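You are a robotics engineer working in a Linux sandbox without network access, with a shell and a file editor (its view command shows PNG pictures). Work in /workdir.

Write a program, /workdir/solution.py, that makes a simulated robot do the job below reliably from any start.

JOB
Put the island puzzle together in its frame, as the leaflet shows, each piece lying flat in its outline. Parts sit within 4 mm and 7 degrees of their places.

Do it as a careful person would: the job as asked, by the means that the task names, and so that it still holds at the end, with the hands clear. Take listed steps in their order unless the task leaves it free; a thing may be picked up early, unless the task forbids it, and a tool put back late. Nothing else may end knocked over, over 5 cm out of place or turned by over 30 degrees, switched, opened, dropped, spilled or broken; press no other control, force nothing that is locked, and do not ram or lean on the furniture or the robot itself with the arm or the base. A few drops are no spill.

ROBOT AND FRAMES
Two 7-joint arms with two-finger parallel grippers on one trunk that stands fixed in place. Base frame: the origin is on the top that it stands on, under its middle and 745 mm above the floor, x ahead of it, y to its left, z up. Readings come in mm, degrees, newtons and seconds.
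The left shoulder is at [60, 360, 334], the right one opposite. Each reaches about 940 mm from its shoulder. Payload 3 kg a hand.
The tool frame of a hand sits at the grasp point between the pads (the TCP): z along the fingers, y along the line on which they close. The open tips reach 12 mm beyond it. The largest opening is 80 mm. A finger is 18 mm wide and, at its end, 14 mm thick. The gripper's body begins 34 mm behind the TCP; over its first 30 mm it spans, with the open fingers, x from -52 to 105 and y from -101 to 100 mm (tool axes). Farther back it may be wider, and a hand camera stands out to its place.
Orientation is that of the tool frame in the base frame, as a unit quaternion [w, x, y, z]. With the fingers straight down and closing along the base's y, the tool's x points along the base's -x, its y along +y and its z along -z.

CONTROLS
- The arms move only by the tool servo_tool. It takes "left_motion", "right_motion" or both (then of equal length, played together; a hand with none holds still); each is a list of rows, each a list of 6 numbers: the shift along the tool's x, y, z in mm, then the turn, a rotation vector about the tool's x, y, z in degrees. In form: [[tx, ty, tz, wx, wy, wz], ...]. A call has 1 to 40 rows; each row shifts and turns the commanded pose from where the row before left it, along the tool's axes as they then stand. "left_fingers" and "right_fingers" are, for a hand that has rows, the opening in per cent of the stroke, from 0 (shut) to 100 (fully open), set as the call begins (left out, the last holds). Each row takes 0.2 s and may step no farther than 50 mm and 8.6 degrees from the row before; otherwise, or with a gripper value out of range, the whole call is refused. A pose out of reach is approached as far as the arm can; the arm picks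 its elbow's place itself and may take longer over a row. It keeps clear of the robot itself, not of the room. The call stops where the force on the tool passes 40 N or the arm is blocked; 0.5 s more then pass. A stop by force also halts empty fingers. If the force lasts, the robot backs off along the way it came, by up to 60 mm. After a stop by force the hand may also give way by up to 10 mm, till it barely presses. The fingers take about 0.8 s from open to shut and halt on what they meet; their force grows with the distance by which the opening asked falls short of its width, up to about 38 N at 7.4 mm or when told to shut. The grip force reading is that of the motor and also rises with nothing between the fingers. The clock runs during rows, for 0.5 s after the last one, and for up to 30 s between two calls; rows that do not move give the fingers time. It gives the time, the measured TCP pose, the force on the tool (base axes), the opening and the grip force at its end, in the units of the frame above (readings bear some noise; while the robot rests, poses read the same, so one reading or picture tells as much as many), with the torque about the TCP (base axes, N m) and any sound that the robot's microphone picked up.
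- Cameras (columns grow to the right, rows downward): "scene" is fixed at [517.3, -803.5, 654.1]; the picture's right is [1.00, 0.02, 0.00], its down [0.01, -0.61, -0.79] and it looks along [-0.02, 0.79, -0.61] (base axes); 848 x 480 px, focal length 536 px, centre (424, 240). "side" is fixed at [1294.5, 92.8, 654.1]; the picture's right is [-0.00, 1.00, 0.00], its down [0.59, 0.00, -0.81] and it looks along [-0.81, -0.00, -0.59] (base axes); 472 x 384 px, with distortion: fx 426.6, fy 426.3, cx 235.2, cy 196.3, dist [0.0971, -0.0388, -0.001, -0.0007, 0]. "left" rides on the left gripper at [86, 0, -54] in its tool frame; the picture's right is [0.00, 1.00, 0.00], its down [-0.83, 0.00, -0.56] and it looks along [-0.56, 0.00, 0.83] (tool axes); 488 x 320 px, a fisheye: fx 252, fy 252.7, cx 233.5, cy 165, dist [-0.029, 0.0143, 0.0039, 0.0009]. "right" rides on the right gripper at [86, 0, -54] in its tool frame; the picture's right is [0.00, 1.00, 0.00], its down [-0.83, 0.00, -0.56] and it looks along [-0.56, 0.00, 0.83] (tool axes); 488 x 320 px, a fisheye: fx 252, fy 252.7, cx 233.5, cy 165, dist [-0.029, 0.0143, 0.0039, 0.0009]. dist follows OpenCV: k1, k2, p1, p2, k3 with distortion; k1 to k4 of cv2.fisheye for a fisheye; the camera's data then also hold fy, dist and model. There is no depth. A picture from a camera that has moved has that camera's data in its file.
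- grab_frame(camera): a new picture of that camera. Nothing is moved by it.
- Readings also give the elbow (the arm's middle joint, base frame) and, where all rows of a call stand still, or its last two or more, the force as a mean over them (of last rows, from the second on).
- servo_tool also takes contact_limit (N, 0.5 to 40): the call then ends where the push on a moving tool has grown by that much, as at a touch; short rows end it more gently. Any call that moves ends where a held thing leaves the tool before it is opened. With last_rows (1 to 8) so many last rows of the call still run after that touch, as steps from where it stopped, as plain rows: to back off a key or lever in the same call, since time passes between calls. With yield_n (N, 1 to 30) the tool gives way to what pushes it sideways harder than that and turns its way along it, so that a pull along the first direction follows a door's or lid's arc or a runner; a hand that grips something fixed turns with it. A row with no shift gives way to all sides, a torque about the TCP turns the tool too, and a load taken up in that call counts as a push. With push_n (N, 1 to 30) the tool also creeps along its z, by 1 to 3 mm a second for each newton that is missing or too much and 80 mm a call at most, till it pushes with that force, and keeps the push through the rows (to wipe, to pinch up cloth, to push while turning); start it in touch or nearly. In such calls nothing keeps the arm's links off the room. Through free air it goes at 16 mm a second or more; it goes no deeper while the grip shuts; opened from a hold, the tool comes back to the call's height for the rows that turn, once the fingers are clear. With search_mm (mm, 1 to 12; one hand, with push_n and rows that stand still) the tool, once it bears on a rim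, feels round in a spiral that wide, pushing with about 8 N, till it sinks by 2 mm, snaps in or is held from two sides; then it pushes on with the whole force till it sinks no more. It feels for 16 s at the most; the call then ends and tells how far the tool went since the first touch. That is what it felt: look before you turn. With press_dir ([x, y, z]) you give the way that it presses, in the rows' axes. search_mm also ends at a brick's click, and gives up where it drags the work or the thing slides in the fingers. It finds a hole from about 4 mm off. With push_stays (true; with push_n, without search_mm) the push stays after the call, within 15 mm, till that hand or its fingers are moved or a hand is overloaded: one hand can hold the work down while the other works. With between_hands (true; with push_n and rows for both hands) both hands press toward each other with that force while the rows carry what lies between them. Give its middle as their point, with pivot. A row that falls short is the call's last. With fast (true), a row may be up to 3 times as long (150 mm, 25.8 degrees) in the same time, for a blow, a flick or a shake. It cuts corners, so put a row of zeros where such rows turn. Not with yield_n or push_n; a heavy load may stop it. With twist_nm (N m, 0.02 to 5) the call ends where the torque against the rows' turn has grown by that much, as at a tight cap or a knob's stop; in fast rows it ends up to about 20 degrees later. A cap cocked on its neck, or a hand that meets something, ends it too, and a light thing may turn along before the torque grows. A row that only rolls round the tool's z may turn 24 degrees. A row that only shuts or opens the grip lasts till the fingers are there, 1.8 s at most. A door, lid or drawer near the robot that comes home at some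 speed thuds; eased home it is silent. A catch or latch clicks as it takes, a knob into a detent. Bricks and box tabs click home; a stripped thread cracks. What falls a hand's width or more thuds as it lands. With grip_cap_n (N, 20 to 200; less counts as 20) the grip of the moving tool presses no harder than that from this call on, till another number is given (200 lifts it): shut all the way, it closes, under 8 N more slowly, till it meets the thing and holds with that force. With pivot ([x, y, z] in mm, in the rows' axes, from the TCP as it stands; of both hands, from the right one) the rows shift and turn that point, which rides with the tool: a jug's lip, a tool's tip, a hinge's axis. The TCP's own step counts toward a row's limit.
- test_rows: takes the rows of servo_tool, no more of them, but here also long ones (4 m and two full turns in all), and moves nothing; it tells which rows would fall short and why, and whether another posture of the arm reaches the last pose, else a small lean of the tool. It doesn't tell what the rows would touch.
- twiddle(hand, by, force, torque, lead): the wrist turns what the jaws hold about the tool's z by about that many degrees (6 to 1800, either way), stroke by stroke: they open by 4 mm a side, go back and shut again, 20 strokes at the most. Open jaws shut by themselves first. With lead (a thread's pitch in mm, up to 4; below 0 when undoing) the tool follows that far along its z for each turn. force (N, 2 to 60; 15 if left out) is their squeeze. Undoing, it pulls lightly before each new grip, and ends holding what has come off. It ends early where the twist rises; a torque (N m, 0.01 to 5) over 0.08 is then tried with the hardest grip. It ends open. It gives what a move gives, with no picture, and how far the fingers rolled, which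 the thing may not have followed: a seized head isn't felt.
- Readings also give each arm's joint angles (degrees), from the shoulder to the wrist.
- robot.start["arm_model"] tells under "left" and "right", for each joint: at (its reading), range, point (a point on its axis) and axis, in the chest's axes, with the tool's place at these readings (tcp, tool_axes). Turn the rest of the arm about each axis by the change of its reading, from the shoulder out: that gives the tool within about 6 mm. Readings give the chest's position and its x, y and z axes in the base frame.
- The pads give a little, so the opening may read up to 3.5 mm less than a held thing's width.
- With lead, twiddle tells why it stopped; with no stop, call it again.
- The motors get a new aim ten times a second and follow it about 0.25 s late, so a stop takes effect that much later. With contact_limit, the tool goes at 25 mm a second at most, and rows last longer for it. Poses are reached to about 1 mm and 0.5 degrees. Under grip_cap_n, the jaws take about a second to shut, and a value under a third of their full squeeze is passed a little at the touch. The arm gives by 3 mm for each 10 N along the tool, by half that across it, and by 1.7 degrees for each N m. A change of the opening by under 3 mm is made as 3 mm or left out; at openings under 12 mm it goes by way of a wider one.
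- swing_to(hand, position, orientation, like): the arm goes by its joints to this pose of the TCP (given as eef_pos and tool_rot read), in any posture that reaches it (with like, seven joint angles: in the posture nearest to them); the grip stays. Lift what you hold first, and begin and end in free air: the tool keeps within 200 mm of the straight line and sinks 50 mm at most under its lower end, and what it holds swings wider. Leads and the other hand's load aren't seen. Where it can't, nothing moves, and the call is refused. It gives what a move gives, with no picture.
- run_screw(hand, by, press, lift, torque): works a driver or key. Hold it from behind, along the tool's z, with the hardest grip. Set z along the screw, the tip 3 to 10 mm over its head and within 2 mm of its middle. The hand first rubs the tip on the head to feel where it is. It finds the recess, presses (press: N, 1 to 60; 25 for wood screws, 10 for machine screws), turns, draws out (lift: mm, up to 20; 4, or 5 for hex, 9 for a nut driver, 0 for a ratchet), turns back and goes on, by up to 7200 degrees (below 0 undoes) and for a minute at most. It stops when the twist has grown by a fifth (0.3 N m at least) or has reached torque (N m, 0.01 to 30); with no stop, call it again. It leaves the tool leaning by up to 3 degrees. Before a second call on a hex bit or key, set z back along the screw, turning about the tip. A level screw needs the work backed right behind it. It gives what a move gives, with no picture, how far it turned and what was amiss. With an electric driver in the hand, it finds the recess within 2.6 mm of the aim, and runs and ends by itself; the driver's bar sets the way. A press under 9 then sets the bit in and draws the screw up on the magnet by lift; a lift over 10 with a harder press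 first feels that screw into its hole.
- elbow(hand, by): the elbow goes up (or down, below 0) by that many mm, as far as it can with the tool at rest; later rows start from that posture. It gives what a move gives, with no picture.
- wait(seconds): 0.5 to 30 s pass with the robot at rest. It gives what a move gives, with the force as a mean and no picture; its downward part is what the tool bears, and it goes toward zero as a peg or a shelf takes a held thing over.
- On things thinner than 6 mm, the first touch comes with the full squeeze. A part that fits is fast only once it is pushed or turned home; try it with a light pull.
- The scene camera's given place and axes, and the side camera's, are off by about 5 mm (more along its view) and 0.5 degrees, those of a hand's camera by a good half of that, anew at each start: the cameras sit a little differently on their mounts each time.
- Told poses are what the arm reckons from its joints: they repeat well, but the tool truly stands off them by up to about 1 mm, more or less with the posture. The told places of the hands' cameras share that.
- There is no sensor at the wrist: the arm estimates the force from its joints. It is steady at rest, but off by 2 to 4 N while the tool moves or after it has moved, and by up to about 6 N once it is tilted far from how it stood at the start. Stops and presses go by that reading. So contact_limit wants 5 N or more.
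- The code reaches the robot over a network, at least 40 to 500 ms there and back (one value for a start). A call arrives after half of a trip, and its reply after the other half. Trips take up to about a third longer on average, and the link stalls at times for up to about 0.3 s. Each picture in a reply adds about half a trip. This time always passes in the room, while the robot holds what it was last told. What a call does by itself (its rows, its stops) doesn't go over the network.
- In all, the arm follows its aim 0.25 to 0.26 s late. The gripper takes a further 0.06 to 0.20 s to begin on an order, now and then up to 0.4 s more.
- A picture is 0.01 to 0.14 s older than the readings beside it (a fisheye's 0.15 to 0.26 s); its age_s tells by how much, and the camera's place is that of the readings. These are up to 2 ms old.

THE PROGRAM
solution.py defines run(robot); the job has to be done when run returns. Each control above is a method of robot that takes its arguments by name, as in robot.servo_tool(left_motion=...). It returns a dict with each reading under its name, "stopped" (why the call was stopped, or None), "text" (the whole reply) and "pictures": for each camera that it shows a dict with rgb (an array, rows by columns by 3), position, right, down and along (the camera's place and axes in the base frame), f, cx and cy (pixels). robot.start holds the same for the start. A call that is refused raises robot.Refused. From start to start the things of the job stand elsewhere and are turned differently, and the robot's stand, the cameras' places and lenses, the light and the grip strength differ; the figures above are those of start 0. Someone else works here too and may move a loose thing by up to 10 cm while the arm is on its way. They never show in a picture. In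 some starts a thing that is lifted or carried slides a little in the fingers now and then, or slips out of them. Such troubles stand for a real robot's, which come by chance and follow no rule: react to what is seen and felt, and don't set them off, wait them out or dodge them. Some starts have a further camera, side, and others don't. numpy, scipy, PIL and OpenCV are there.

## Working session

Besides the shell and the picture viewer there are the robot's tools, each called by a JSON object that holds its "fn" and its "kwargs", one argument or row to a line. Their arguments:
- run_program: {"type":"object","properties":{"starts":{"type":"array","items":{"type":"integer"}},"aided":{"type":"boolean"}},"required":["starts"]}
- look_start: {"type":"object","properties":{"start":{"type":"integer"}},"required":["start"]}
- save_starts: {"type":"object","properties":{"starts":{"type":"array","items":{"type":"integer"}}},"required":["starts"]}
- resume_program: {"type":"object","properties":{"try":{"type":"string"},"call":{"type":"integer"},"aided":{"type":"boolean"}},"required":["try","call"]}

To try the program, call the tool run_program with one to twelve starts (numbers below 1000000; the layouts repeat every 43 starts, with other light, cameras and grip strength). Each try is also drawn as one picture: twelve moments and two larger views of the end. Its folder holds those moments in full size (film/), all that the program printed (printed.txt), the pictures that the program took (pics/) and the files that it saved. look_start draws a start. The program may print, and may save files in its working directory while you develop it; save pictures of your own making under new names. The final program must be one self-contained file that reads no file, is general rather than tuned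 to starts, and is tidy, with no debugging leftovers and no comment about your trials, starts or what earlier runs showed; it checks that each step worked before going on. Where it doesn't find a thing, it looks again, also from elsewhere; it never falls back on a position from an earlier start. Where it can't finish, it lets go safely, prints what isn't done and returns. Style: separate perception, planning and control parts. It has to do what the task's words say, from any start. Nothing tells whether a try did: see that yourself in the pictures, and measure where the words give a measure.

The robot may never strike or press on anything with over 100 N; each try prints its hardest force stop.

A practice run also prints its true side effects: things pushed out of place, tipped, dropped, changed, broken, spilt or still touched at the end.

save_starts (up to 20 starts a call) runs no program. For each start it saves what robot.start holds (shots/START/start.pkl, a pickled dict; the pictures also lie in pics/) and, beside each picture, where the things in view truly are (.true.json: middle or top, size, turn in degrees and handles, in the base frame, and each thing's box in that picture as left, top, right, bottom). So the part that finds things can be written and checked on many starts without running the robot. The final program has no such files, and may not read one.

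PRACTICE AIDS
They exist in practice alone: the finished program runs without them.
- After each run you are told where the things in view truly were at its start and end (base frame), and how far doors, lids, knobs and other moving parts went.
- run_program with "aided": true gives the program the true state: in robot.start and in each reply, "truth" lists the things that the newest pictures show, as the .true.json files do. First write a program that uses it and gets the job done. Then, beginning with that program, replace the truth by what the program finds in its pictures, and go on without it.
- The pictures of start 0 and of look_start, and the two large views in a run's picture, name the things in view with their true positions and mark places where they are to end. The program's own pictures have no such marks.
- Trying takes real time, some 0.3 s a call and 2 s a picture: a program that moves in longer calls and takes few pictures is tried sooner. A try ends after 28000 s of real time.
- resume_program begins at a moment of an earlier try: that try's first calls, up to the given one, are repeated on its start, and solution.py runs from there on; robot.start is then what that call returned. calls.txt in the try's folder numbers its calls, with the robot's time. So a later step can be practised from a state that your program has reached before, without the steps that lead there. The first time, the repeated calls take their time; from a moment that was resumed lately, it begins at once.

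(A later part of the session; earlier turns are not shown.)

View /workdir/v/a.png

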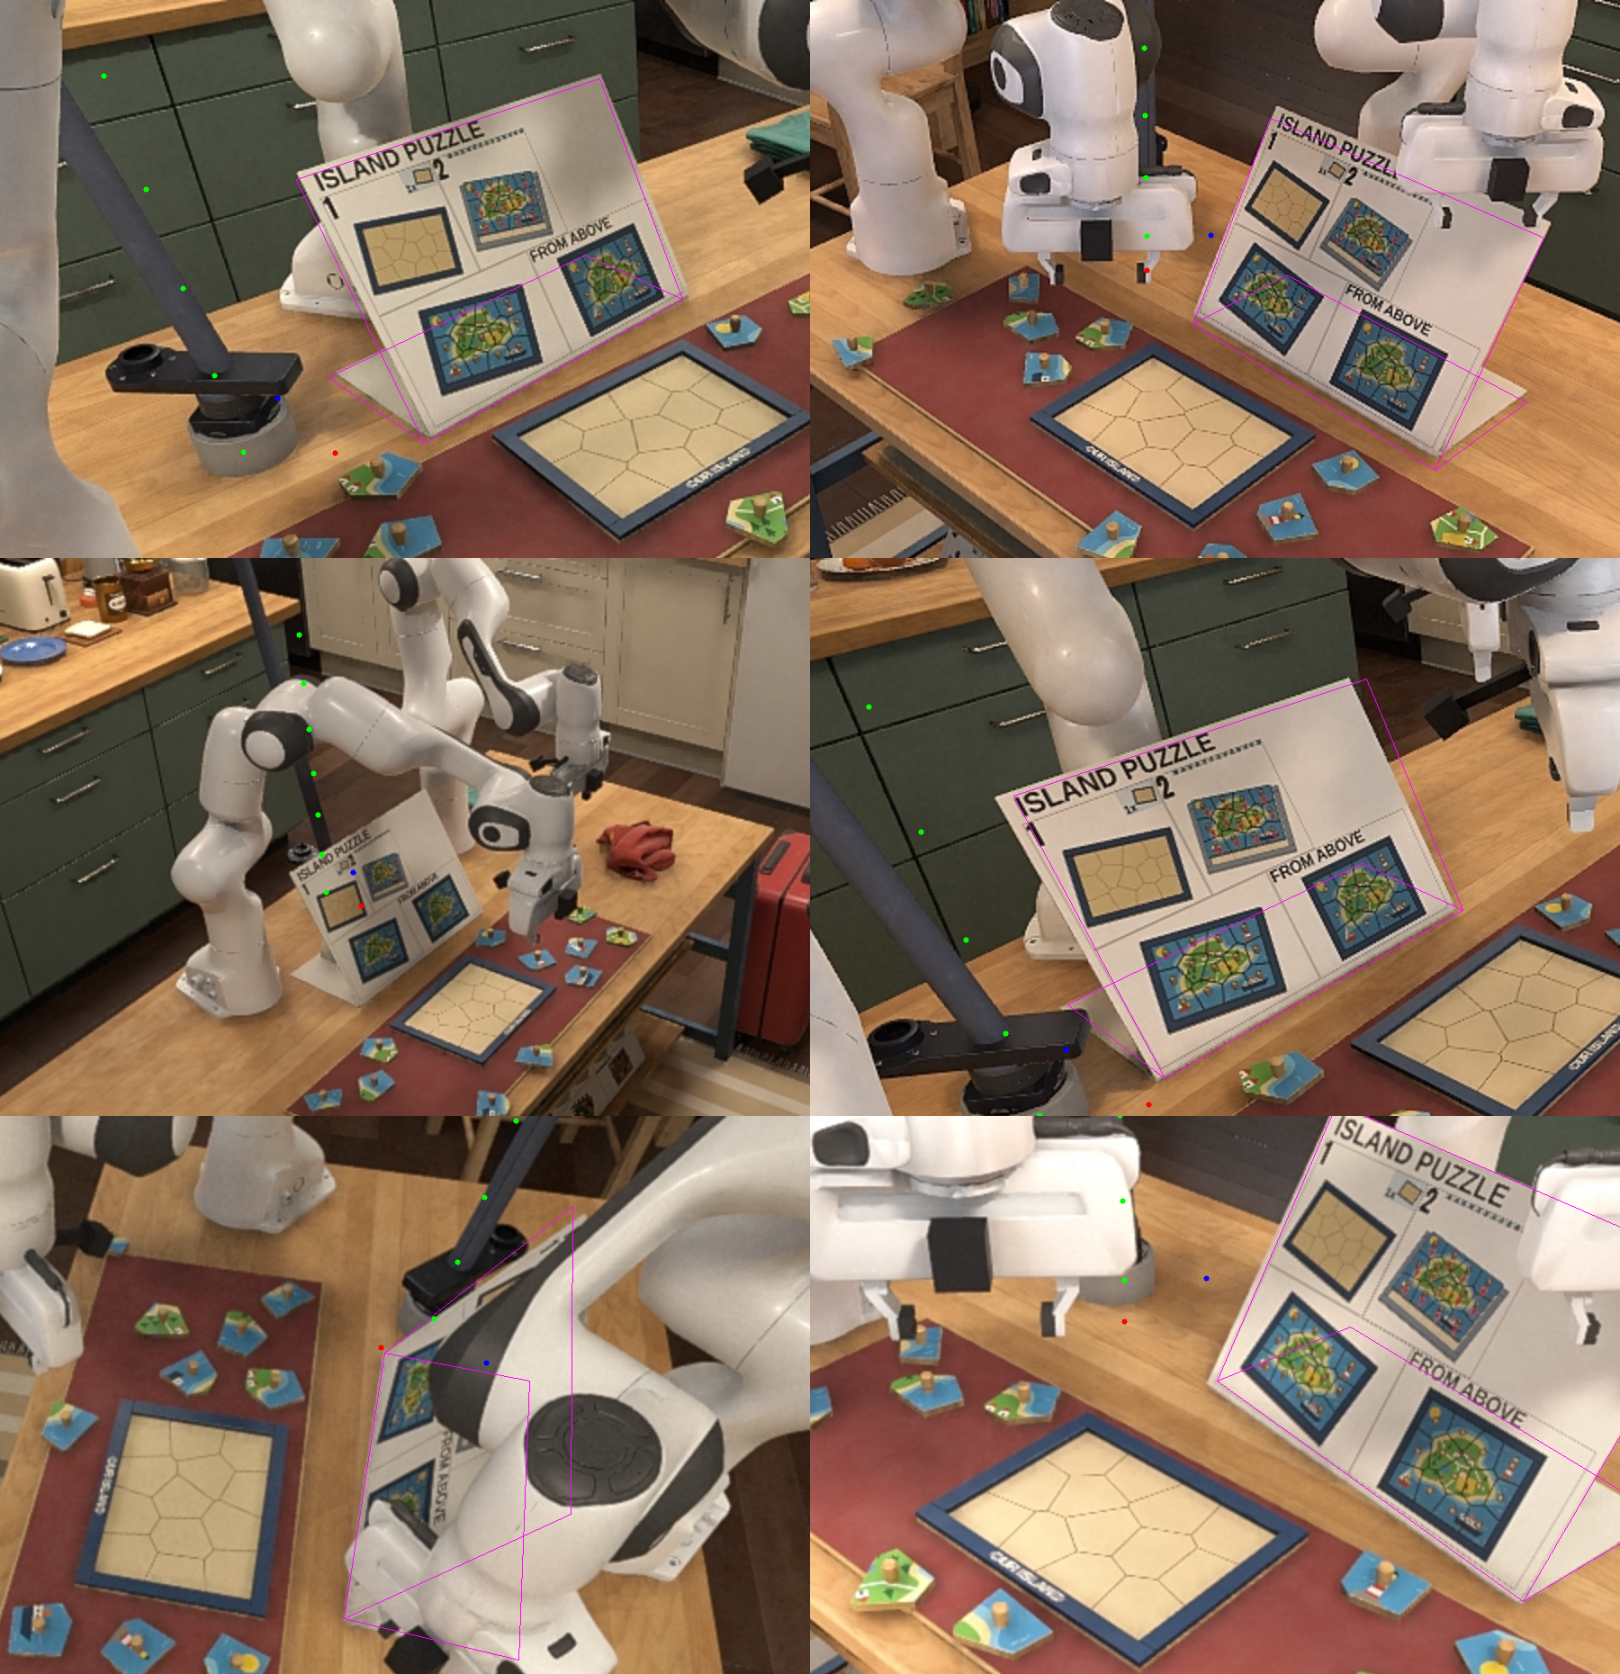

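```bash
cd /workdir && ls -la . src dev runs && cat src/a_head.py
```

```text
.:
total 72
drwxr-xr-x  9 agent agent  4096 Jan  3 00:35 .
drwxr-xr-x 22 root  root   4096 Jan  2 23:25 ..
drwxr-xr-x  2 agent agent  4096 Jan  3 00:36 dev
drwxr-xr-x  2 agent agent  4096 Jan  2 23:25 pics
drwxr-xr-x  7 agent agent  4096 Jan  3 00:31 runs
drwxr-xr-x 35 agent agent  4096 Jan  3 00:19 shots
-rw-r--r--  1 agent agent 28763 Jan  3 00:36 solution.py
drwxr-xr-x  2 agent agent  4096 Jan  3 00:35 src
drwxr-xr-x  3 agent agent  4096 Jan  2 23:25 start0
drwxr-xr-x  2 agent agent  4096 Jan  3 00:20 v

dev:
total 124
drwxr-xr-x 2 agent agent  4096 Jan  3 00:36 .
drwxr-xr-x 9 agent agent  4096 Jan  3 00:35 ..
-rw-r--r-- 1 agent agent   123 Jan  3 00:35 build.sh
-rw-r--r-- 1 agent agent   647 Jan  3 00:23 cam0.py
-rw-r--r-- 1 agent agent   304 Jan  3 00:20 common.py
-rw-r--r-- 1 agent agent   788 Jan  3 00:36 draw.py
-rw-r--r-- 1 agent agent  4086 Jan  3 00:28 ek.py
-rw-r--r-- 1 agent agent  2460 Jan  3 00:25 exp_base.py
-rw-r--r-- 1 agent agent  1465 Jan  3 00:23 graph0.pkl
-rw-r--r-- 1 agent agent  1595 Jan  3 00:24 graph1.pkl
-rw-r--r-- 1 agent agent  1626 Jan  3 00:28 kin0.py
-rw-r--r-- 1 agent agent   557 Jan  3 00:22 mont.py
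-rw-r--r-- 1 agent agent   995 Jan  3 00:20 s1.py
-rw-r--r-- 1 agent agent   610 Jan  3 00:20 s2.py
-rw-r--r-- 1 agent agent   678 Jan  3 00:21 s3.py
-rw-r--r-- 1 agent agent   366 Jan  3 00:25 s4.py
-rw-r--r-- 1 agent agent  1047 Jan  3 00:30 s5.py
-rw-r--r-- 1 agent agent 28763 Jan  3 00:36 sol.py
-rw-r--r-- 1 agent agent   287 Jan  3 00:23 t1.py
-rw-r--r-- 1 agent agent  4518 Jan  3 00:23 t2.py
-rw-r--r-- 1 agent agent  1392 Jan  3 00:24 t3.py
-rw-r--r-- 1 agent agent  1006 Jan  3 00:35 t4.py
-rw-r--r-- 1 agent agent  2177 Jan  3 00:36 t5.py

runs:
total 28
drwxr-xr-x 7 agent agent 4096 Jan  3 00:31 .
drwxr-xr-x 9 agent agent 4096 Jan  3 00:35 ..
drwxr-xr-x 4 agent agent 4096 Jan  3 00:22 003_start3
drwxr-xr-x 4 agent agent 4096 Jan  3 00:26 004_start3
drwxr-xr-x 4 agent agent 4096 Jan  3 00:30 005_start8
drwxr-xr-x 4 agent agent 4096 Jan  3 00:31 006_start8
drwxr-xr-x 4 agent agent 4096 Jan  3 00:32 007_start15

src:
total 40
drwxr-xr-x 2 agent agent  4096 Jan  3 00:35 .
drwxr-xr-x 9 agent agent  4096 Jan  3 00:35 ..
-rw-r--r-- 1 agent agent  4827 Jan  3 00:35 a_head.py
-rw-r--r-- 1 agent agent 23936 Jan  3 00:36 b_perception.py
"""Put the island puzzle together in its frame.

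The outlines are read from the frame's floor, each loose piece is recognised by
its shape, taken by its knob, measured again in the hand and set into its outline.

Parts: geometry, perception, planning, control, and the job that ties them together.
Lengths are in mm, angles in degrees, poses are 4 x 4 matrices.
"""
from dataclasses import dataclass, field
from functools import cached_property, lru_cache
from itertools import combinations, product

import cv2
import numpy as np
from numpy.linalg import inv, norm
from scipy import fft, ndimage
from scipy.optimize import least_squares
from scipy.spatial.transform import Rotation

# The puzzle. The frame's origin is the middle of its floor, a piece's the foot of its knob.
BOARD_TOP = 9.0
FLOOR_TOP = 14.0
RIM_HEIGHT = 7.0
FRAME_INNER = np.array([120.0, 90.0])    # half sizes
FRAME_OUTER = np.array([138.0, 108.0])
THICKNESS = 7.0
PLAY = 0.6                               # a piece is this much smaller than its outline, all round
PRINT_INSET = 0.85                       # and its print this much
KNOB_HEIGHT = 21.0
KNOB_RADIUS = 7.0

# The leaflet leans back from its foot, whose middle is its origin.
LEAFLET_HALF_WIDTH = 210.0
LEAFLET_SLOPE = np.array([0.0, 136.0, 265.0])

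HANDS = ("right", "left")


# ======================================================================================
# Geometry
# ======================================================================================

def turn_z(angle):
    """Rotation matrices about z for an array of angles."""
    c, s = np.cos(np.radians(angle)), np.sin(np.radians(angle))
    o = np.zeros_like(c)
    return np.stack([c, -s, o, s, c, o, o, o, o + 1], -1).reshape(np.shape(c) + (3, 3))


def turn_y(angle):
    """Rotation matrices about y for an array of angles."""
    c, s = np.cos(np.radians(angle)), np.sin(np.radians(angle))
    o = np.zeros_like(c)
    return np.stack([c, o, s, o, o + 1, o, -s, o, c], -1).reshape(np.shape(c) + (3, 3))


def make_pose(rotation, position):
    pose = np.zeros(np.shape(rotation)[:-2] + (4, 4))
    pose[..., :3, :3], pose[..., :3, 3], pose[..., 3, 3] = rotation, position, 1
    return pose


def flat_pose(x, y, z, yaw=0.0):
    return make_pose(turn_z(yaw), [x, y, z])


def motion(step):
    """The pose for six numbers: a shift and a rotation vector."""
    return make_pose(cv2.Rodrigues(np.radians(np.asarray(step[3:], float)))[0], step[:3])


def step_between(a, b):
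    """The six numbers that lead from pose a to pose b, in the axes of a."""
    relative = inv(a) @ b
    return np.r_[relative[:3, 3], Rotation.from_matrix(relative[:3, :3]).as_rotvec(degrees=True)]


def is_near(a, b, distance, angle):
    step = step_between(a, b)
    return norm(step[:3]) < distance and norm(step[3:]) < angle


def transform(pose, points):
    return np.asarray(points) @ pose[:3, :3].T + pose[:3, 3]


def raised(pose, height):
    return flat_pose(0, 0, height) @ pose


def yaw_of(pose):
    return np.degrees(np.arctan2(pose[1, 0] - pose[0, 1], pose[0, 0] + pose[1, 1]))


def tilt_of(pose):
    return np.degrees(np.arccos(np.clip(pose[2, 2], -1, 1)))


def levelled(pose, z):
    return flat_pose(pose[0, 3], pose[1, 3], z, yaw_of(pose))


def at_height(points, z):
    points = np.asarray(points, float)
    return np.concatenate([points, np.full(points.shape[:-1] + (1,), z)], -1)


def unit(vectors):
    return vectors / (norm(vectors, axis=-1, keepdims=True) + 1e-12)


def grid(middle, half_size, pitch):
    """Points (rows along x, columns along y) that cover a rectangle."""
    axes = [m + np.arange(-h + pitch / 2, h, pitch) for m, h in zip(middle, half_size)]
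    return np.stack(np.meshgrid(*axes, indexing="ij"), -1)


def rectangle(half_size):
    return half_size * np.array([[-1, -1], [1, -1], [1, 1], [-1, 1]])


def sides_of(polygon):
    """Outward normals and offsets of the sides of a convex, anticlockwise polygon."""
    normals = unit((np.roll(polygon, -1, 0) - polygon)[:, ::-1] * [1, -1])
    return normals, (normals * polygon).sum(1)


def outside_by(polygon, points):
    """How far points lie outside a convex polygon (below 0 inside)."""
    normals, offsets = sides_of(polygon)
    return (points[..., :2] @ normals.T - offsets).max(-1)


def inset(polygon, by):
    normals, offsets = sides_of(polygon)
    return np.array([np.linalg.solve(normals[[i - 1, i]], offsets[[i - 1, i]] - by)
                     for i in range(len(polygon))])


def centroid(polygon):
    moments = cv2.moments(polygon.astype(np.float32))
    return np.array([moments["m10"], moments["m01"]]) / moments["m00"]


def distance_to_segment(points, a, b):
    along = np.clip((points - a) @ (b - a) / ((b - a) @ (b - a) + 1e-9), 0, 1)
    return norm(points - a - along[..., None] * (b - a), axis=-1)
```

```bash
cd /workdir && cat src/b_perception.py
```

```text
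# ======================================================================================
# Perception
# ======================================================================================

FLOOR_COLOUR = np.array([1.0, 0.845, 0.61])    # the frame's floor serves as the white card
WOOD_GREEN = 0.72                              # green over red of bare wood, in that balance
TABLE_MIDDLE, TABLE_HALF = (520.0, 0.0), (480.0, 800.0)


def lookup(image, pixels):
    flat = pixels.reshape(-1, pixels.shape[-2], 2).astype(np.float32)
    values = cv2.remap(image, flat, None, cv2.INTER_LINEAR, borderMode=cv2.BORDER_REPLICATE)
    return values.reshape(pixels.shape[:-1] + image.shape[2:])


class View:
    """A picture with its camera. A hand's view also knows where its fingers are."""

    def __init__(self, picture, correction, gains, tool=None, opening=None):
        axes = np.column_stack([picture["right"], picture["down"], picture["along"]])
        self.picture, self.gains, self.tool, self.opening = picture, gains, tool, opening
        self.told = make_pose(Rotation.from_matrix(axes).as_matrix(), picture["position"])
        self.pose = self.told @ correction
        self.eye = self.pose[:3, 3]

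    @cached_property
    def colour(self):
        return cv2.GaussianBlur((self.picture["rgb"] * self.gains).astype(np.float32), (0, 0), 0.7)

    @cached_property
    def light(self):
        return self.colour.mean(2) + 12

    @cached_property
    def paint(self):
        """Above 0 on the print and the frame, about 0 on wood, below 0 on the red board."""
        return self.colour[..., 1] - WOOD_GREEN * self.colour[..., 0]

    def project(self, points):
        lens = self.picture
        local = (points - self.eye) @ self.pose[:3, :3]
        across = np.hypot(local[..., 0], local[..., 1]) + 1e-9
        if lens.get("model") == "fisheye":
            radius, terms = np.minimum(np.arctan2(across, local[..., 2]), 1.5), lens["dist"]
        else:
            radius = np.minimum(across / np.maximum(local[..., 2], 1.0), 1.5)
            terms = lens.get("dist", ())[:2]
        radius = radius * (1 + sum(k * radius ** (2 * i + 2) for i, k in enumerate(terms)))
        focal = [lens["f"], lens.get("fy", lens["f"])]
        return local[..., :2] * (radius / across)[..., None] * focal + [lens["cx"], lens["cy"]]

    def sees(self, points):
        """Which points lie in the picture and not behind the hand's own fingers."""
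        size = np.array(self.picture["rgb"].shape[1::-1])
        seen = (abs(self.project(points) - size / 2) < size / 2 - 5).all(-1)
        seen &= unit(points - self.eye) @ self.pose[:3, 2] > 0.55
        if self.tool is not None:
            eye, local = transform(inv(self.tool), self.eye), transform(inv(self.tool), points)
            for face in (10.0, -10.0):
                share = (eye[0] - face) / np.maximum(eye[0] - local[..., :1], 1e-3)
                hit = eye + share * (local - eye)
                out, depth = abs(hit[..., 1]) - self.opening / 2, hit[..., 2]
                finger = (depth < 14) & (out > -2) & (out < 18 + np.maximum(-depth - 5, 0))
                seen &= ~((share[..., 0] < 1) & (finger | (depth < -26)))
        return seen

    def sample(self, image, points):
        return lookup(image, self.project(points))

    def hidden_by(self, polygon, pose, points):
        """Which points lie behind a piece, or too near its rim to be measured."""
        eye, local = transform(inv(pose), self.eye), transform(inv(pose), points)
        hidden = np.zeros(points.shape[:-1], bool)
        for level in (0.0, -THICKNESS):
            share = (eye[2] - level) / (eye[2] - local[..., 2:])
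            hidden |= outside_by(polygon, eye + share * (local - eye)) < 2.0
        return hidden


def merged(views, points, feature):
    """The mean of feature(view) at points over the views that see them, else 0."""
    total, count = 0.0, 0
    for view in views:
        seen = view.sees(points)
        total, count = total + seen * view.sample(feature(view), points), count + seen
    return total / np.maximum(count, 1)


# ---- Fitting known edges to a picture ------------------------------------------------

@dataclass
class Edges:
    """Points on level edges: dark lines, or borders where paint ends along the normal."""
    points: np.ndarray
    normals: np.ndarray
    is_line: np.ndarray

    @staticmethod
    def along(a, b, z, is_line=False):
        length = norm(b - a)
        free = min(2.5 if is_line else 1.5, length / 3)
        share = np.linspace(free, length - free, max(int(length / 2.2), 2)) / length
        normal = np.r_[(b - a)[::-1] * [1, -1] / length, 0]
        return Edges(at_height(a + share[:, None] * (b - a), z), np.tile(normal, (len(share), 1)),
                     np.full(len(share), is_line))

    @staticmethod
    def around(polygon, z=0.0):
        return Edges.join([Edges.along(a, b, z) for a, b in zip(polygon, np.roll(polygon, -1, 0))])

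    @staticmethod
    def join(parts):
        return Edges(np.concatenate([part.points for part in parts]),
                     np.concatenate([part.normals for part in parts]),
                     np.concatenate([part.is_line for part in parts]))

    def only(self, chosen):
        return Edges(self.points[chosen], self.normals[chosen], self.is_line[chosen])

    def at(self, pose):
        return Edges(transform(pose, self.points), self.normals @ pose[:3, :3].T, self.is_line)


@dataclass
class Fit:
    pose: np.ndarray
    support: float = 0.0    # share of the visible edge points that the picture bears out
    seen: float = 0.0       # share of the edge points that are visible


def trace(view, edges, pose, reach):
    """Seek each edge point across its edge, up to reach pixels from where pose puts it.

    Gives the expected pixels, the directions of the search, the offsets found (NaN
    where there is no edge) and the pixels to a mm.
    """
    points = transform(pose, edges.points)
    tangents = edges.normals[:, [1, 0, 2]] * [-1, 1, 0] @ pose[:3, :3].T
    pixels, ahead, beside = view.project(
        np.stack([points, points + tangents, points + edges.normals @ pose[:3, :3].T]))
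    along = unit(ahead - pixels)
    across = along[:, ::-1] * [1, -1]
    scale = ((beside - pixels) * across).sum(1)
    across *= np.sign(scale)[:, None]

    steps = np.arange(-reach - 3, reach + 3.1, 0.5)
    strips = pixels[:, None] + across[:, None] * steps[:, None]
    strips = strips + np.array([-1.2, 0, 1.2])[:, None, None, None] * along[:, None]
    light, paint = lookup(view.light, strips).mean(0), lookup(view.paint, strips).mean(0)
    before, middle, after = light[:, :-10], light[:, 5:-5], light[:, 10:]
    line = (before + after) / 2 - middle
    is_line = edges.is_line[:, None]
    response = np.where(is_line, line, paint[:, 3:-7] - paint[:, 7:-3])
    strength = (response - is_line * abs(before - after) / 2) / before

    low, peak, high = response[:, :-2], response[:, 1:-1], response[:, 2:]
    steps, strength = steps[6:-6], strength[:, 1:-1]
    merit = (peak > low) * (peak >= high) * (strength > 0.055) * np.minimum(strength, 0.2)
    best = np.arange(len(points)), (merit * np.exp(-(steps / reach) ** 2)).argmax(1)
    bend = np.minimum(low[best] - 2 * peak[best] + high[best], -1e-6)
    offsets = steps[best[1]] + 0.25 * (low[best] - high[best]) / bend
    return pixels, across, np.where(merit[best] > 0, offsets, np.nan), abs(scale)


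def fit_edges(view, edges, guess, doubt, reaches=(8, 5, 3, 2, 2)):
    """Fit a thing's pose to its edges. Doubt is how far off each of guess's six numbers may be."""
    step, stiffness = np.zeros(6), np.diag(1 / np.asarray(doubt, float) ** 2)
    for reach in reaches:
        pose = guess @ motion(step)
        visible = edges.only(view.sees(transform(pose, edges.points)))
        if len(visible.points) < 12:
            return Fit(guess)
        pixels, across, offsets, _ = trace(view, visible, pose, reach)
        nudged = view.project(np.stack([transform(guess @ motion(step + nudge), visible.points)
                                        for nudge in np.eye(6) * 0.01]))
        found = ~np.isnan(offsets)
        slopes, offsets = (((nudged - pixels) * across).sum(-1).T / 0.01)[found], offsets[found]
        change = np.zeros(6)
        for spread in np.geomspace(reach / 2, reach / 5, 5):
            weights = 2 / (1 + ((offsets - slopes @ change) / (1.5 * spread)) ** 2) ** 2
            change = np.linalg.solve(slopes.T * weights @ slopes + stiffness,
                                     slopes.T * weights @ offsets - stiffness @ step)
        step += change
    support = np.exp(-((offsets - slopes @ change) / 0.8) ** 2).sum() / len(found)
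    return Fit(guess @ motion(step), support, len(found) / len(edges.points))


# ---- The frame, the leaflet and the board --------------------------------------------

def blueness(view):
    return np.clip(((view.colour[..., 2] - view.colour[..., 0]) / view.light + 0.05) / 0.2, 0, 1)


def redness(view):
    red, green, blue = np.moveaxis(view.colour, -1, 0)
    return np.clip(np.minimum(red - 2 * green + blue, red - green) / view.light / 0.2 - 1, 0, 1)


def yellowness(view):
    least = np.minimum(view.colour[..., 0], view.colour[..., 1])
    return np.clip((least - view.colour[..., 2]) / view.light / 0.15, 0, 1)


def whiteness(view):
    least, most = view.colour.min(2), view.colour.max(2)
    return np.clip((least / (most + 1) - 0.6) / 0.15, 0, 1) * np.clip((least - 50) / 40, 0, 1)


def find_frame(views):
    """Where a blue ring of the frame's size surrounds a yellowish floor, roughly, or None."""
    pitch = 4.0
    table = at_height(grid(TABLE_MIDDLE, TABLE_HALF, pitch), FLOOR_TOP + RIM_HEIGHT / 2)
    blue, yellow = merged(views, table, blueness), merged(views, table, yellowness)
    patch = grid((0, 0), (202, 202), pitch)
    best_score, best = 0.7, None
    for yaw in np.arange(-45.0, 135.0, 3.0):
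        out = outside_by(rectangle(FRAME_INNER), patch @ turn_z(yaw)[:2, :2])
        ring, floor, beyond = (out > 0) & (out < 18), (out > -20) & (out < 0), abs(out - 28) < 8
        score = cv2.filter2D(blue, -1, ring / ring.sum() - beyond / beyond.sum())
        score += cv2.filter2D(yellow, -1, floor / floor.sum() - ring / ring.sum())
        if score.max() > best_score:
            x, y, _ = table.reshape(-1, 3)[score.argmax()]
            best_score, best = score.max(), flat_pose(x, y, FLOOR_TOP, yaw)
    return best


def find_leaflet(views, frame):
    """Where a white sheet of the leaflet's size stands facing the frame, or None."""
    share = np.linspace(0.04, 0.96, 10)[:, None]
    right, up = np.array([1.0, 0, 0]), unit(LEAFLET_SLOPE)
    foot, side = (2 * share - 1) * LEAFLET_HALF_WIDTH * right, share * LEAFLET_SLOPE
    rim = np.concatenate([foot, foot + LEAFLET_SLOPE, side - LEAFLET_HALF_WIDTH * right,
                          side + LEAFLET_HALF_WIDTH * right])
    outward = np.repeat([-up, up, -right, right], len(share), 0)
    images = [whiteness(view) for view in views]

    def best_of(places, yaw, band):
        probes = np.stack([rim - band * outward, rim + band * outward]) @ turn_z(yaw).T
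        probes = probes[:, None] + at_height(places, 0.0)[:, None]
        total, count = 0.0, 0.5 * len(rim)
        for view, image in zip(views, images):
            seen, (inner, outer) = view.sees(probes).all(0), view.sample(image, probes)
            total, count = total + (seen * inner * (1.2 - outer)).sum(1), count + seen.sum(1)
        score = total / count
        return score.max(), tuple(places[score.argmax()]), yaw

    behind = grid((0, 260), (240, 150), 14.0).reshape(-1, 2)
    score, place, yaw = max(best_of(frame[:2, 3] + behind @ turn_z(yaw)[:2, :2].T, yaw, 14.0)
                            for yaw in np.arange(0.0, 360.0, 5.0))
    places = grid(place, (24, 24), 4.0).reshape(-1, 2)
    _, place, yaw = max(best_of(places, yaw + turn, 8.0) for turn in np.arange(-6.0, 6.1, 1.5))
    return flat_pose(*place, 0.0, yaw) if score > 0.45 else None


def find_board(views, frame):
    """The outline of the red board round the frame, as far as it is seen."""
    table = at_height(grid(TABLE_MIDDLE, TABLE_HALF, 4.0), BOARD_TOP)
    red = ndimage.binary_opening(merged(views, table, redness) > 0.6, iterations=2)
    under = outside_by(rectangle(FRAME_OUTER), transform(inv(frame), table)) < 15
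    parts, _ = ndimage.label(red | under)
    board = table[parts == parts[under].max()][:, :2].astype(np.float32)
    return cv2.convexHull(board, clockwise=False)[:, 0].astype(float)


def colour_gains(view, frame):
    """The gains that give the frame's empty floor its proper colour in this camera."""
    floor = transform(frame, at_height(grid((0, 0), FRAME_INNER - 20, 8.0), 0.0))
    seen = view.sees(floor) & (view.sample(yellowness(view), floor) > 0.7)
    if seen.mean() < 0.3:
        return view.gains
    colours = view.sample(view.colour, floor)[seen]
    gains = view.gains * FLOOR_COLOUR / np.median(colours / colours[:, 1:2], 0)
    return gains / gains[1]


def rim_edges(view, frame):
    """The rim's outer edges, but for those whose wall faces the camera and blurs them."""
    rim = Edges.around(rectangle(FRAME_OUTER), RIM_HEIGHT)
    eye = transform(inv(frame), view.eye)
    return rim.only(((rim.points - eye) * rim.normals).sum(1) > 5)


def calibrate(sightings, guess):
    """A hand camera's mounting error and the frame's pose, from (view, frame pose) pairs.

    Also gives how far the views then still disagree.
    """
    corners = at_height(rectangle(FRAME_INNER), 0.0)
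    seen = [transform(inv(view.pose) @ frame, corners) for view, frame in sightings]

    def errors(x):
        true = transform(flat_pose(x[6], x[7], FLOOR_TOP, x[8]), corners)
        return np.ravel([transform(view.told @ motion(x[:6]), points) - true
                         for (view, _), points in zip(sightings, seen)])

    doubt = np.array([4, 4, 4, 0.5, 0.5, 0.5])
    x = least_squares(lambda x: np.r_[errors(x), x[:6] / doubt],
                      np.r_[np.zeros(6), guess[:2, 3], yaw_of(guess)], loss="soft_l1").x
    return motion(x[:6]), flat_pose(x[6], x[7], FLOOR_TOP, x[8]), errors(x).std()


# ---- The outlines --------------------------------------------------------------------

class Puzzle:
    """The outlines on the frame's floor and the shapes of the pieces that go in them.

    Areas are numbered from 0, the four walls from -1 down. Corners maps each three
    areas that meet to the place where they do.
    """

    def __init__(self, corners):
        self.corners = corners
        self.borders = {tuple(sorted(set(a) & set(b))): (a, b) for a, b in combinations(corners, 2)
                        if len(set(a) & set(b)) == 2}
        self.pieces = range(max(map(max, corners)) + 1)
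        self.middles, self.shapes, self.prints = [], [], []
        for piece in self.pieces:
            outline = np.array([place for areas, place in corners.items() if piece in areas])
            spokes = outline - outline.mean(0)
            outline = outline[np.argsort(np.arctan2(spokes[:, 1], spokes[:, 0]))]
            middle = centroid(outline)
            self.middles.append(middle)
            self.shapes.append(inset(outline - middle, PLAY))
            self.prints.append(Edges.around(inset(outline - middle, PRINT_INSET)))

    def ends(self, border):
        return np.array([self.corners[corner] for corner in self.borders[border]])

    def line(self, border):
        return Edges.along(*self.ends(border), 0.0, is_line=True)

    def seat(self, piece, offset=(0.0, 0.0, 0.0)):
        """A piece's pose in the frame when it lies off its place by offset (x, y, yaw)."""
        return flat_pose(*(self.middles[piece] + offset[:2]), THICKNESS, offset[2])

    def offset(self, piece, pose):
        return np.r_[pose[:2, 3] - self.middles[piece], yaw_of(pose)]


def floor_areas(view, frame, pitch):
    """A map of the areas between the floor's lines with the walls round it, or None."""
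    floor = transform(frame, at_height(grid((0, 0), FRAME_INNER, pitch), 0.0))
    light = np.log(view.sample(view.light, floor))
    disc = cv2.getStructuringElement(cv2.MORPH_ELLIPSE, (int(7 / pitch) | 1,) * 2)
    darkness = cv2.morphologyEx(light, cv2.MORPH_BLACKHAT, disc)
    lines, _ = ndimage.label(darkness > 0.4 * np.percentile(darkness, 98.5))
    lines = (lines > 0) & (np.bincount(lines.ravel())[lines] * pitch ** 2 > 25)
    free = np.pad(~lines & view.sees(floor), 1)
    cores, count = ndimage.label(ndimage.distance_transform_edt(free)[1:-1, 1:-1] * pitch > 5)
    if count < 2:
        return None
    nearest = ndimage.distance_transform_edt(cores == 0, return_indices=True)[1]
    areas = np.pad(cores[tuple(nearest)] - 1, 1)
    areas[:, 0], areas[:, -1], areas[0], areas[-1] = -1, -2, -3, -4
    for area in range(count):
        cells = np.argwhere(areas == area).astype(np.int32)
        convex = len(cells) > 0.97 * cv2.contourArea(cv2.convexHull(cells))
        if not convex or len(cells) * pitch ** 2 < 600:
            return None
    return areas


def refine_outlines(puzzle, sightings):
    """Move the corners to where the lines run in (view, frame pose) pairs."""
    column = {corner: 2 * i for i, corner in enumerate(puzzle.corners)}
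    places = np.ravel(list(puzzle.corners.values()))
    rows, values = [np.eye(len(places)) * 0.2], [np.zeros(len(places))]
    for border, (a, b) in puzzle.borders.items():
        if min(border) < 0:
            continue
        line, ends = puzzle.line(border), puzzle.ends(border)
        share = norm(line.points[:, :2] - ends[0], axis=1, keepdims=True) / norm(ends[1] - ends[0])
        slopes = np.zeros((len(share), len(places)))
        slopes[:, column[a]:column[a] + 2] = line.normals[:, :2] * (1 - share)
        slopes[:, column[b]:column[b] + 2] = line.normals[:, :2] * share
        for view, frame in sightings:
            _, _, offsets, scale = trace(view, line, frame, 3)
            found = ~np.isnan(offsets) & view.sees(transform(frame, line.points))
            rows.append((slopes * scale[:, None])[found])
            values.append(offsets[found])
    rows, values = np.concatenate(rows), np.concatenate(values)
    free = abs(places) < np.tile(FRAME_INNER, len(column)) - 0.01
    weights = np.ones(len(values))
    for _ in range(4):
        change = np.linalg.lstsq(rows[:, free] * weights[:, None], values * weights, rcond=None)[0]
        weights = 1 / np.hypot(1, (rows[:, free] @ change - values) / 0.3)
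    places[free] += change
    return Puzzle(dict(zip(puzzle.corners, places.reshape(-1, 2))))


def read_outlines(view, frame):
    """The puzzle as a view of the whole empty frame shows it, or None."""
    pitch = 0.5
    areas = floor_areas(view, frame, pitch)
    if areas is None:
        return None
    blocks = np.sort([areas[:-1, :-1], areas[1:, :-1], areas[:-1, 1:], areas[1:, 1:]], 0)
    corners = {}
    for i, j in np.argwhere((np.diff(blocks, axis=0) > 0).sum(0) >= 2):
        corners[tuple(np.unique(blocks[:, i, j]).tolist())] = np.array([i, j]) * pitch - FRAME_INNER
    if len(corners) != 2 * (areas.max() + 1) + 2:    # Euler's count where three areas meet at each
        return None
    puzzle = Puzzle(corners)
    for _ in range(2):
        puzzle = refine_outlines(puzzle, [(view, frame)])
    return puzzle


def fit_frame(view, guess, doubt, reaches, puzzle=None, placed=(), held=None):
    """Fit the frame by its rim, its uncovered lines and the pieces placed in it.

    Placed maps pieces to their offsets; held is a piece in the hand with its pose.
    """
    parts = [rim_edges(view, guess)]
    for border in puzzle.borders if puzzle else ():
        if min(border) >= 0 and not set(border) & set(placed):
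            parts.append(puzzle.line(border))
    parts += [puzzle.prints[piece].at(puzzle.seat(piece, placed[piece])) for piece in placed]
    edges = Edges.join(parts)
    points = transform(guess, edges.points)
    hidden = np.zeros(len(points), bool)
    for piece in placed:
        pose = guess @ puzzle.seat(piece, placed[piece])
        hidden |= edges.is_line & view.hidden_by(puzzle.shapes[piece], pose, points)
    if held:
        hidden |= view.hidden_by(puzzle.shapes[held[0]], held[1], points)
    return fit_edges(view, edges.only(~hidden), guess, doubt, reaches)


# ---- The pieces ----------------------------------------------------------------------

class PieceFinder:
    """Finds loose pieces by their print and tells them apart by their shapes."""

    PITCH, HALF = 1.5, 72.0
    YAWS = np.arange(0.0, 360.0, 5.0)
    LEVEL = BOARD_TOP + THICKNESS

    def __init__(self, puzzle):
        self.puzzle = puzzle
        patch = grid((0, 0), (self.HALF, self.HALF), self.PITCH) - self.PITCH / 2
        stencils = []
        for shape, yaw in product(puzzle.shapes, self.YAWS):
            out = outside_by(shape, patch @ turn_z(yaw)[:2, :2])
            stencil = -np.tanh(out / 1.5) * np.exp(-(out / np.where(out < 0, 12, 7)) ** 2)
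            stencils.append(fft.ifftshift(stencil / abs(stencil).sum()).astype(np.float32))
        spectra = np.conj(fft.rfft2(np.array(stencils)))
        self.spectra = spectra.reshape((len(puzzle.shapes), -1) + spectra.shape[1:])

    def print_map(self, view, places, frame, placed):
        """From 1 where places show a loose piece's print to -1 where not; 0 if that is unknown."""
        points = at_height(places, self.LEVEL)
        local = transform(inv(frame), points)
        on_frame = outside_by(rectangle(FRAME_OUTER), local) < 4
        known = view.sees(points) & ~(on_frame & (outside_by(rectangle(FRAME_INNER), local) > -4))
        for piece in placed:
            known &= outside_by(self.puzzle.shapes[piece] + self.puzzle.middles[piece], local) > 4
        paint = view.sample(view.paint / view.light, points)
        return known * np.clip((paint - np.where(on_frame, 0.24, 0.09)) / 0.05, -1, 1)

    def spots(self, view, frame, placed):
        """Places where a view shows a patch of sea or meadow of about a piece's size."""
        pitch = 3.0
        table = grid(TABLE_MIDDLE, TABLE_HALF, pitch)
        red, green, blue = np.moveaxis(view.colour, -1, 0)
        vivid = view.sample((np.maximum(green, blue) - red) / view.light, at_height(table, self.LEVEL))
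        patches = (self.print_map(view, table, frame, placed) > 0) & (vivid > 0.2)
        parts, _ = ndimage.label(ndimage.binary_opening(patches))
        patches = (parts > 0) & (np.bincount(parts.ravel())[parts] * pitch ** 2 < 12000)
        density = ndimage.gaussian_filter(patches.astype(float), 18 / pitch)
        peaks = (density == ndimage.maximum_filter(density, int(50 / pitch))) & (density > 0.14)
        return list(table[peaks])

    def recognise(self, view, spot, pieces, frame, placed):
        """The fits (piece, Fit) of the likeliest of pieces near a spot, the best first."""
        places = grid(spot, (self.HALF, self.HALF), self.PITCH)
        spectrum = fft.rfft2(self.print_map(view, places, frame, placed).astype(np.float32))
        near = norm(places - spot, axis=-1) < 28
        guesses = []
        for piece in pieces:
            scores = fft.irfft2(self.spectra[piece] * spectrum)[:, near]
            best = scores.max(1)
            for i in np.flatnonzero(best == ndimage.maximum_filter1d(best, 7, mode="wrap")):
                x, y = places[near][scores[i].argmax()]
                guesses.append((best[i], piece, flat_pose(x, y, self.LEVEL, self.YAWS[i])))
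        guesses.sort(key=lambda guess: -guess[0])
        fits = [(piece, self.fit_loose(view, piece, pose)) for _, piece, pose in guesses[:10]]
        return sorted(fits, key=lambda fit: -fit[1].support)

    def fit_loose(self, view, piece, guess):
        return fit_edges(view, self.puzzle.prints[piece], guess, (10, 10, 6, 8, 8, 15),
                         (8, 6, 4, 3, 2, 2))
```

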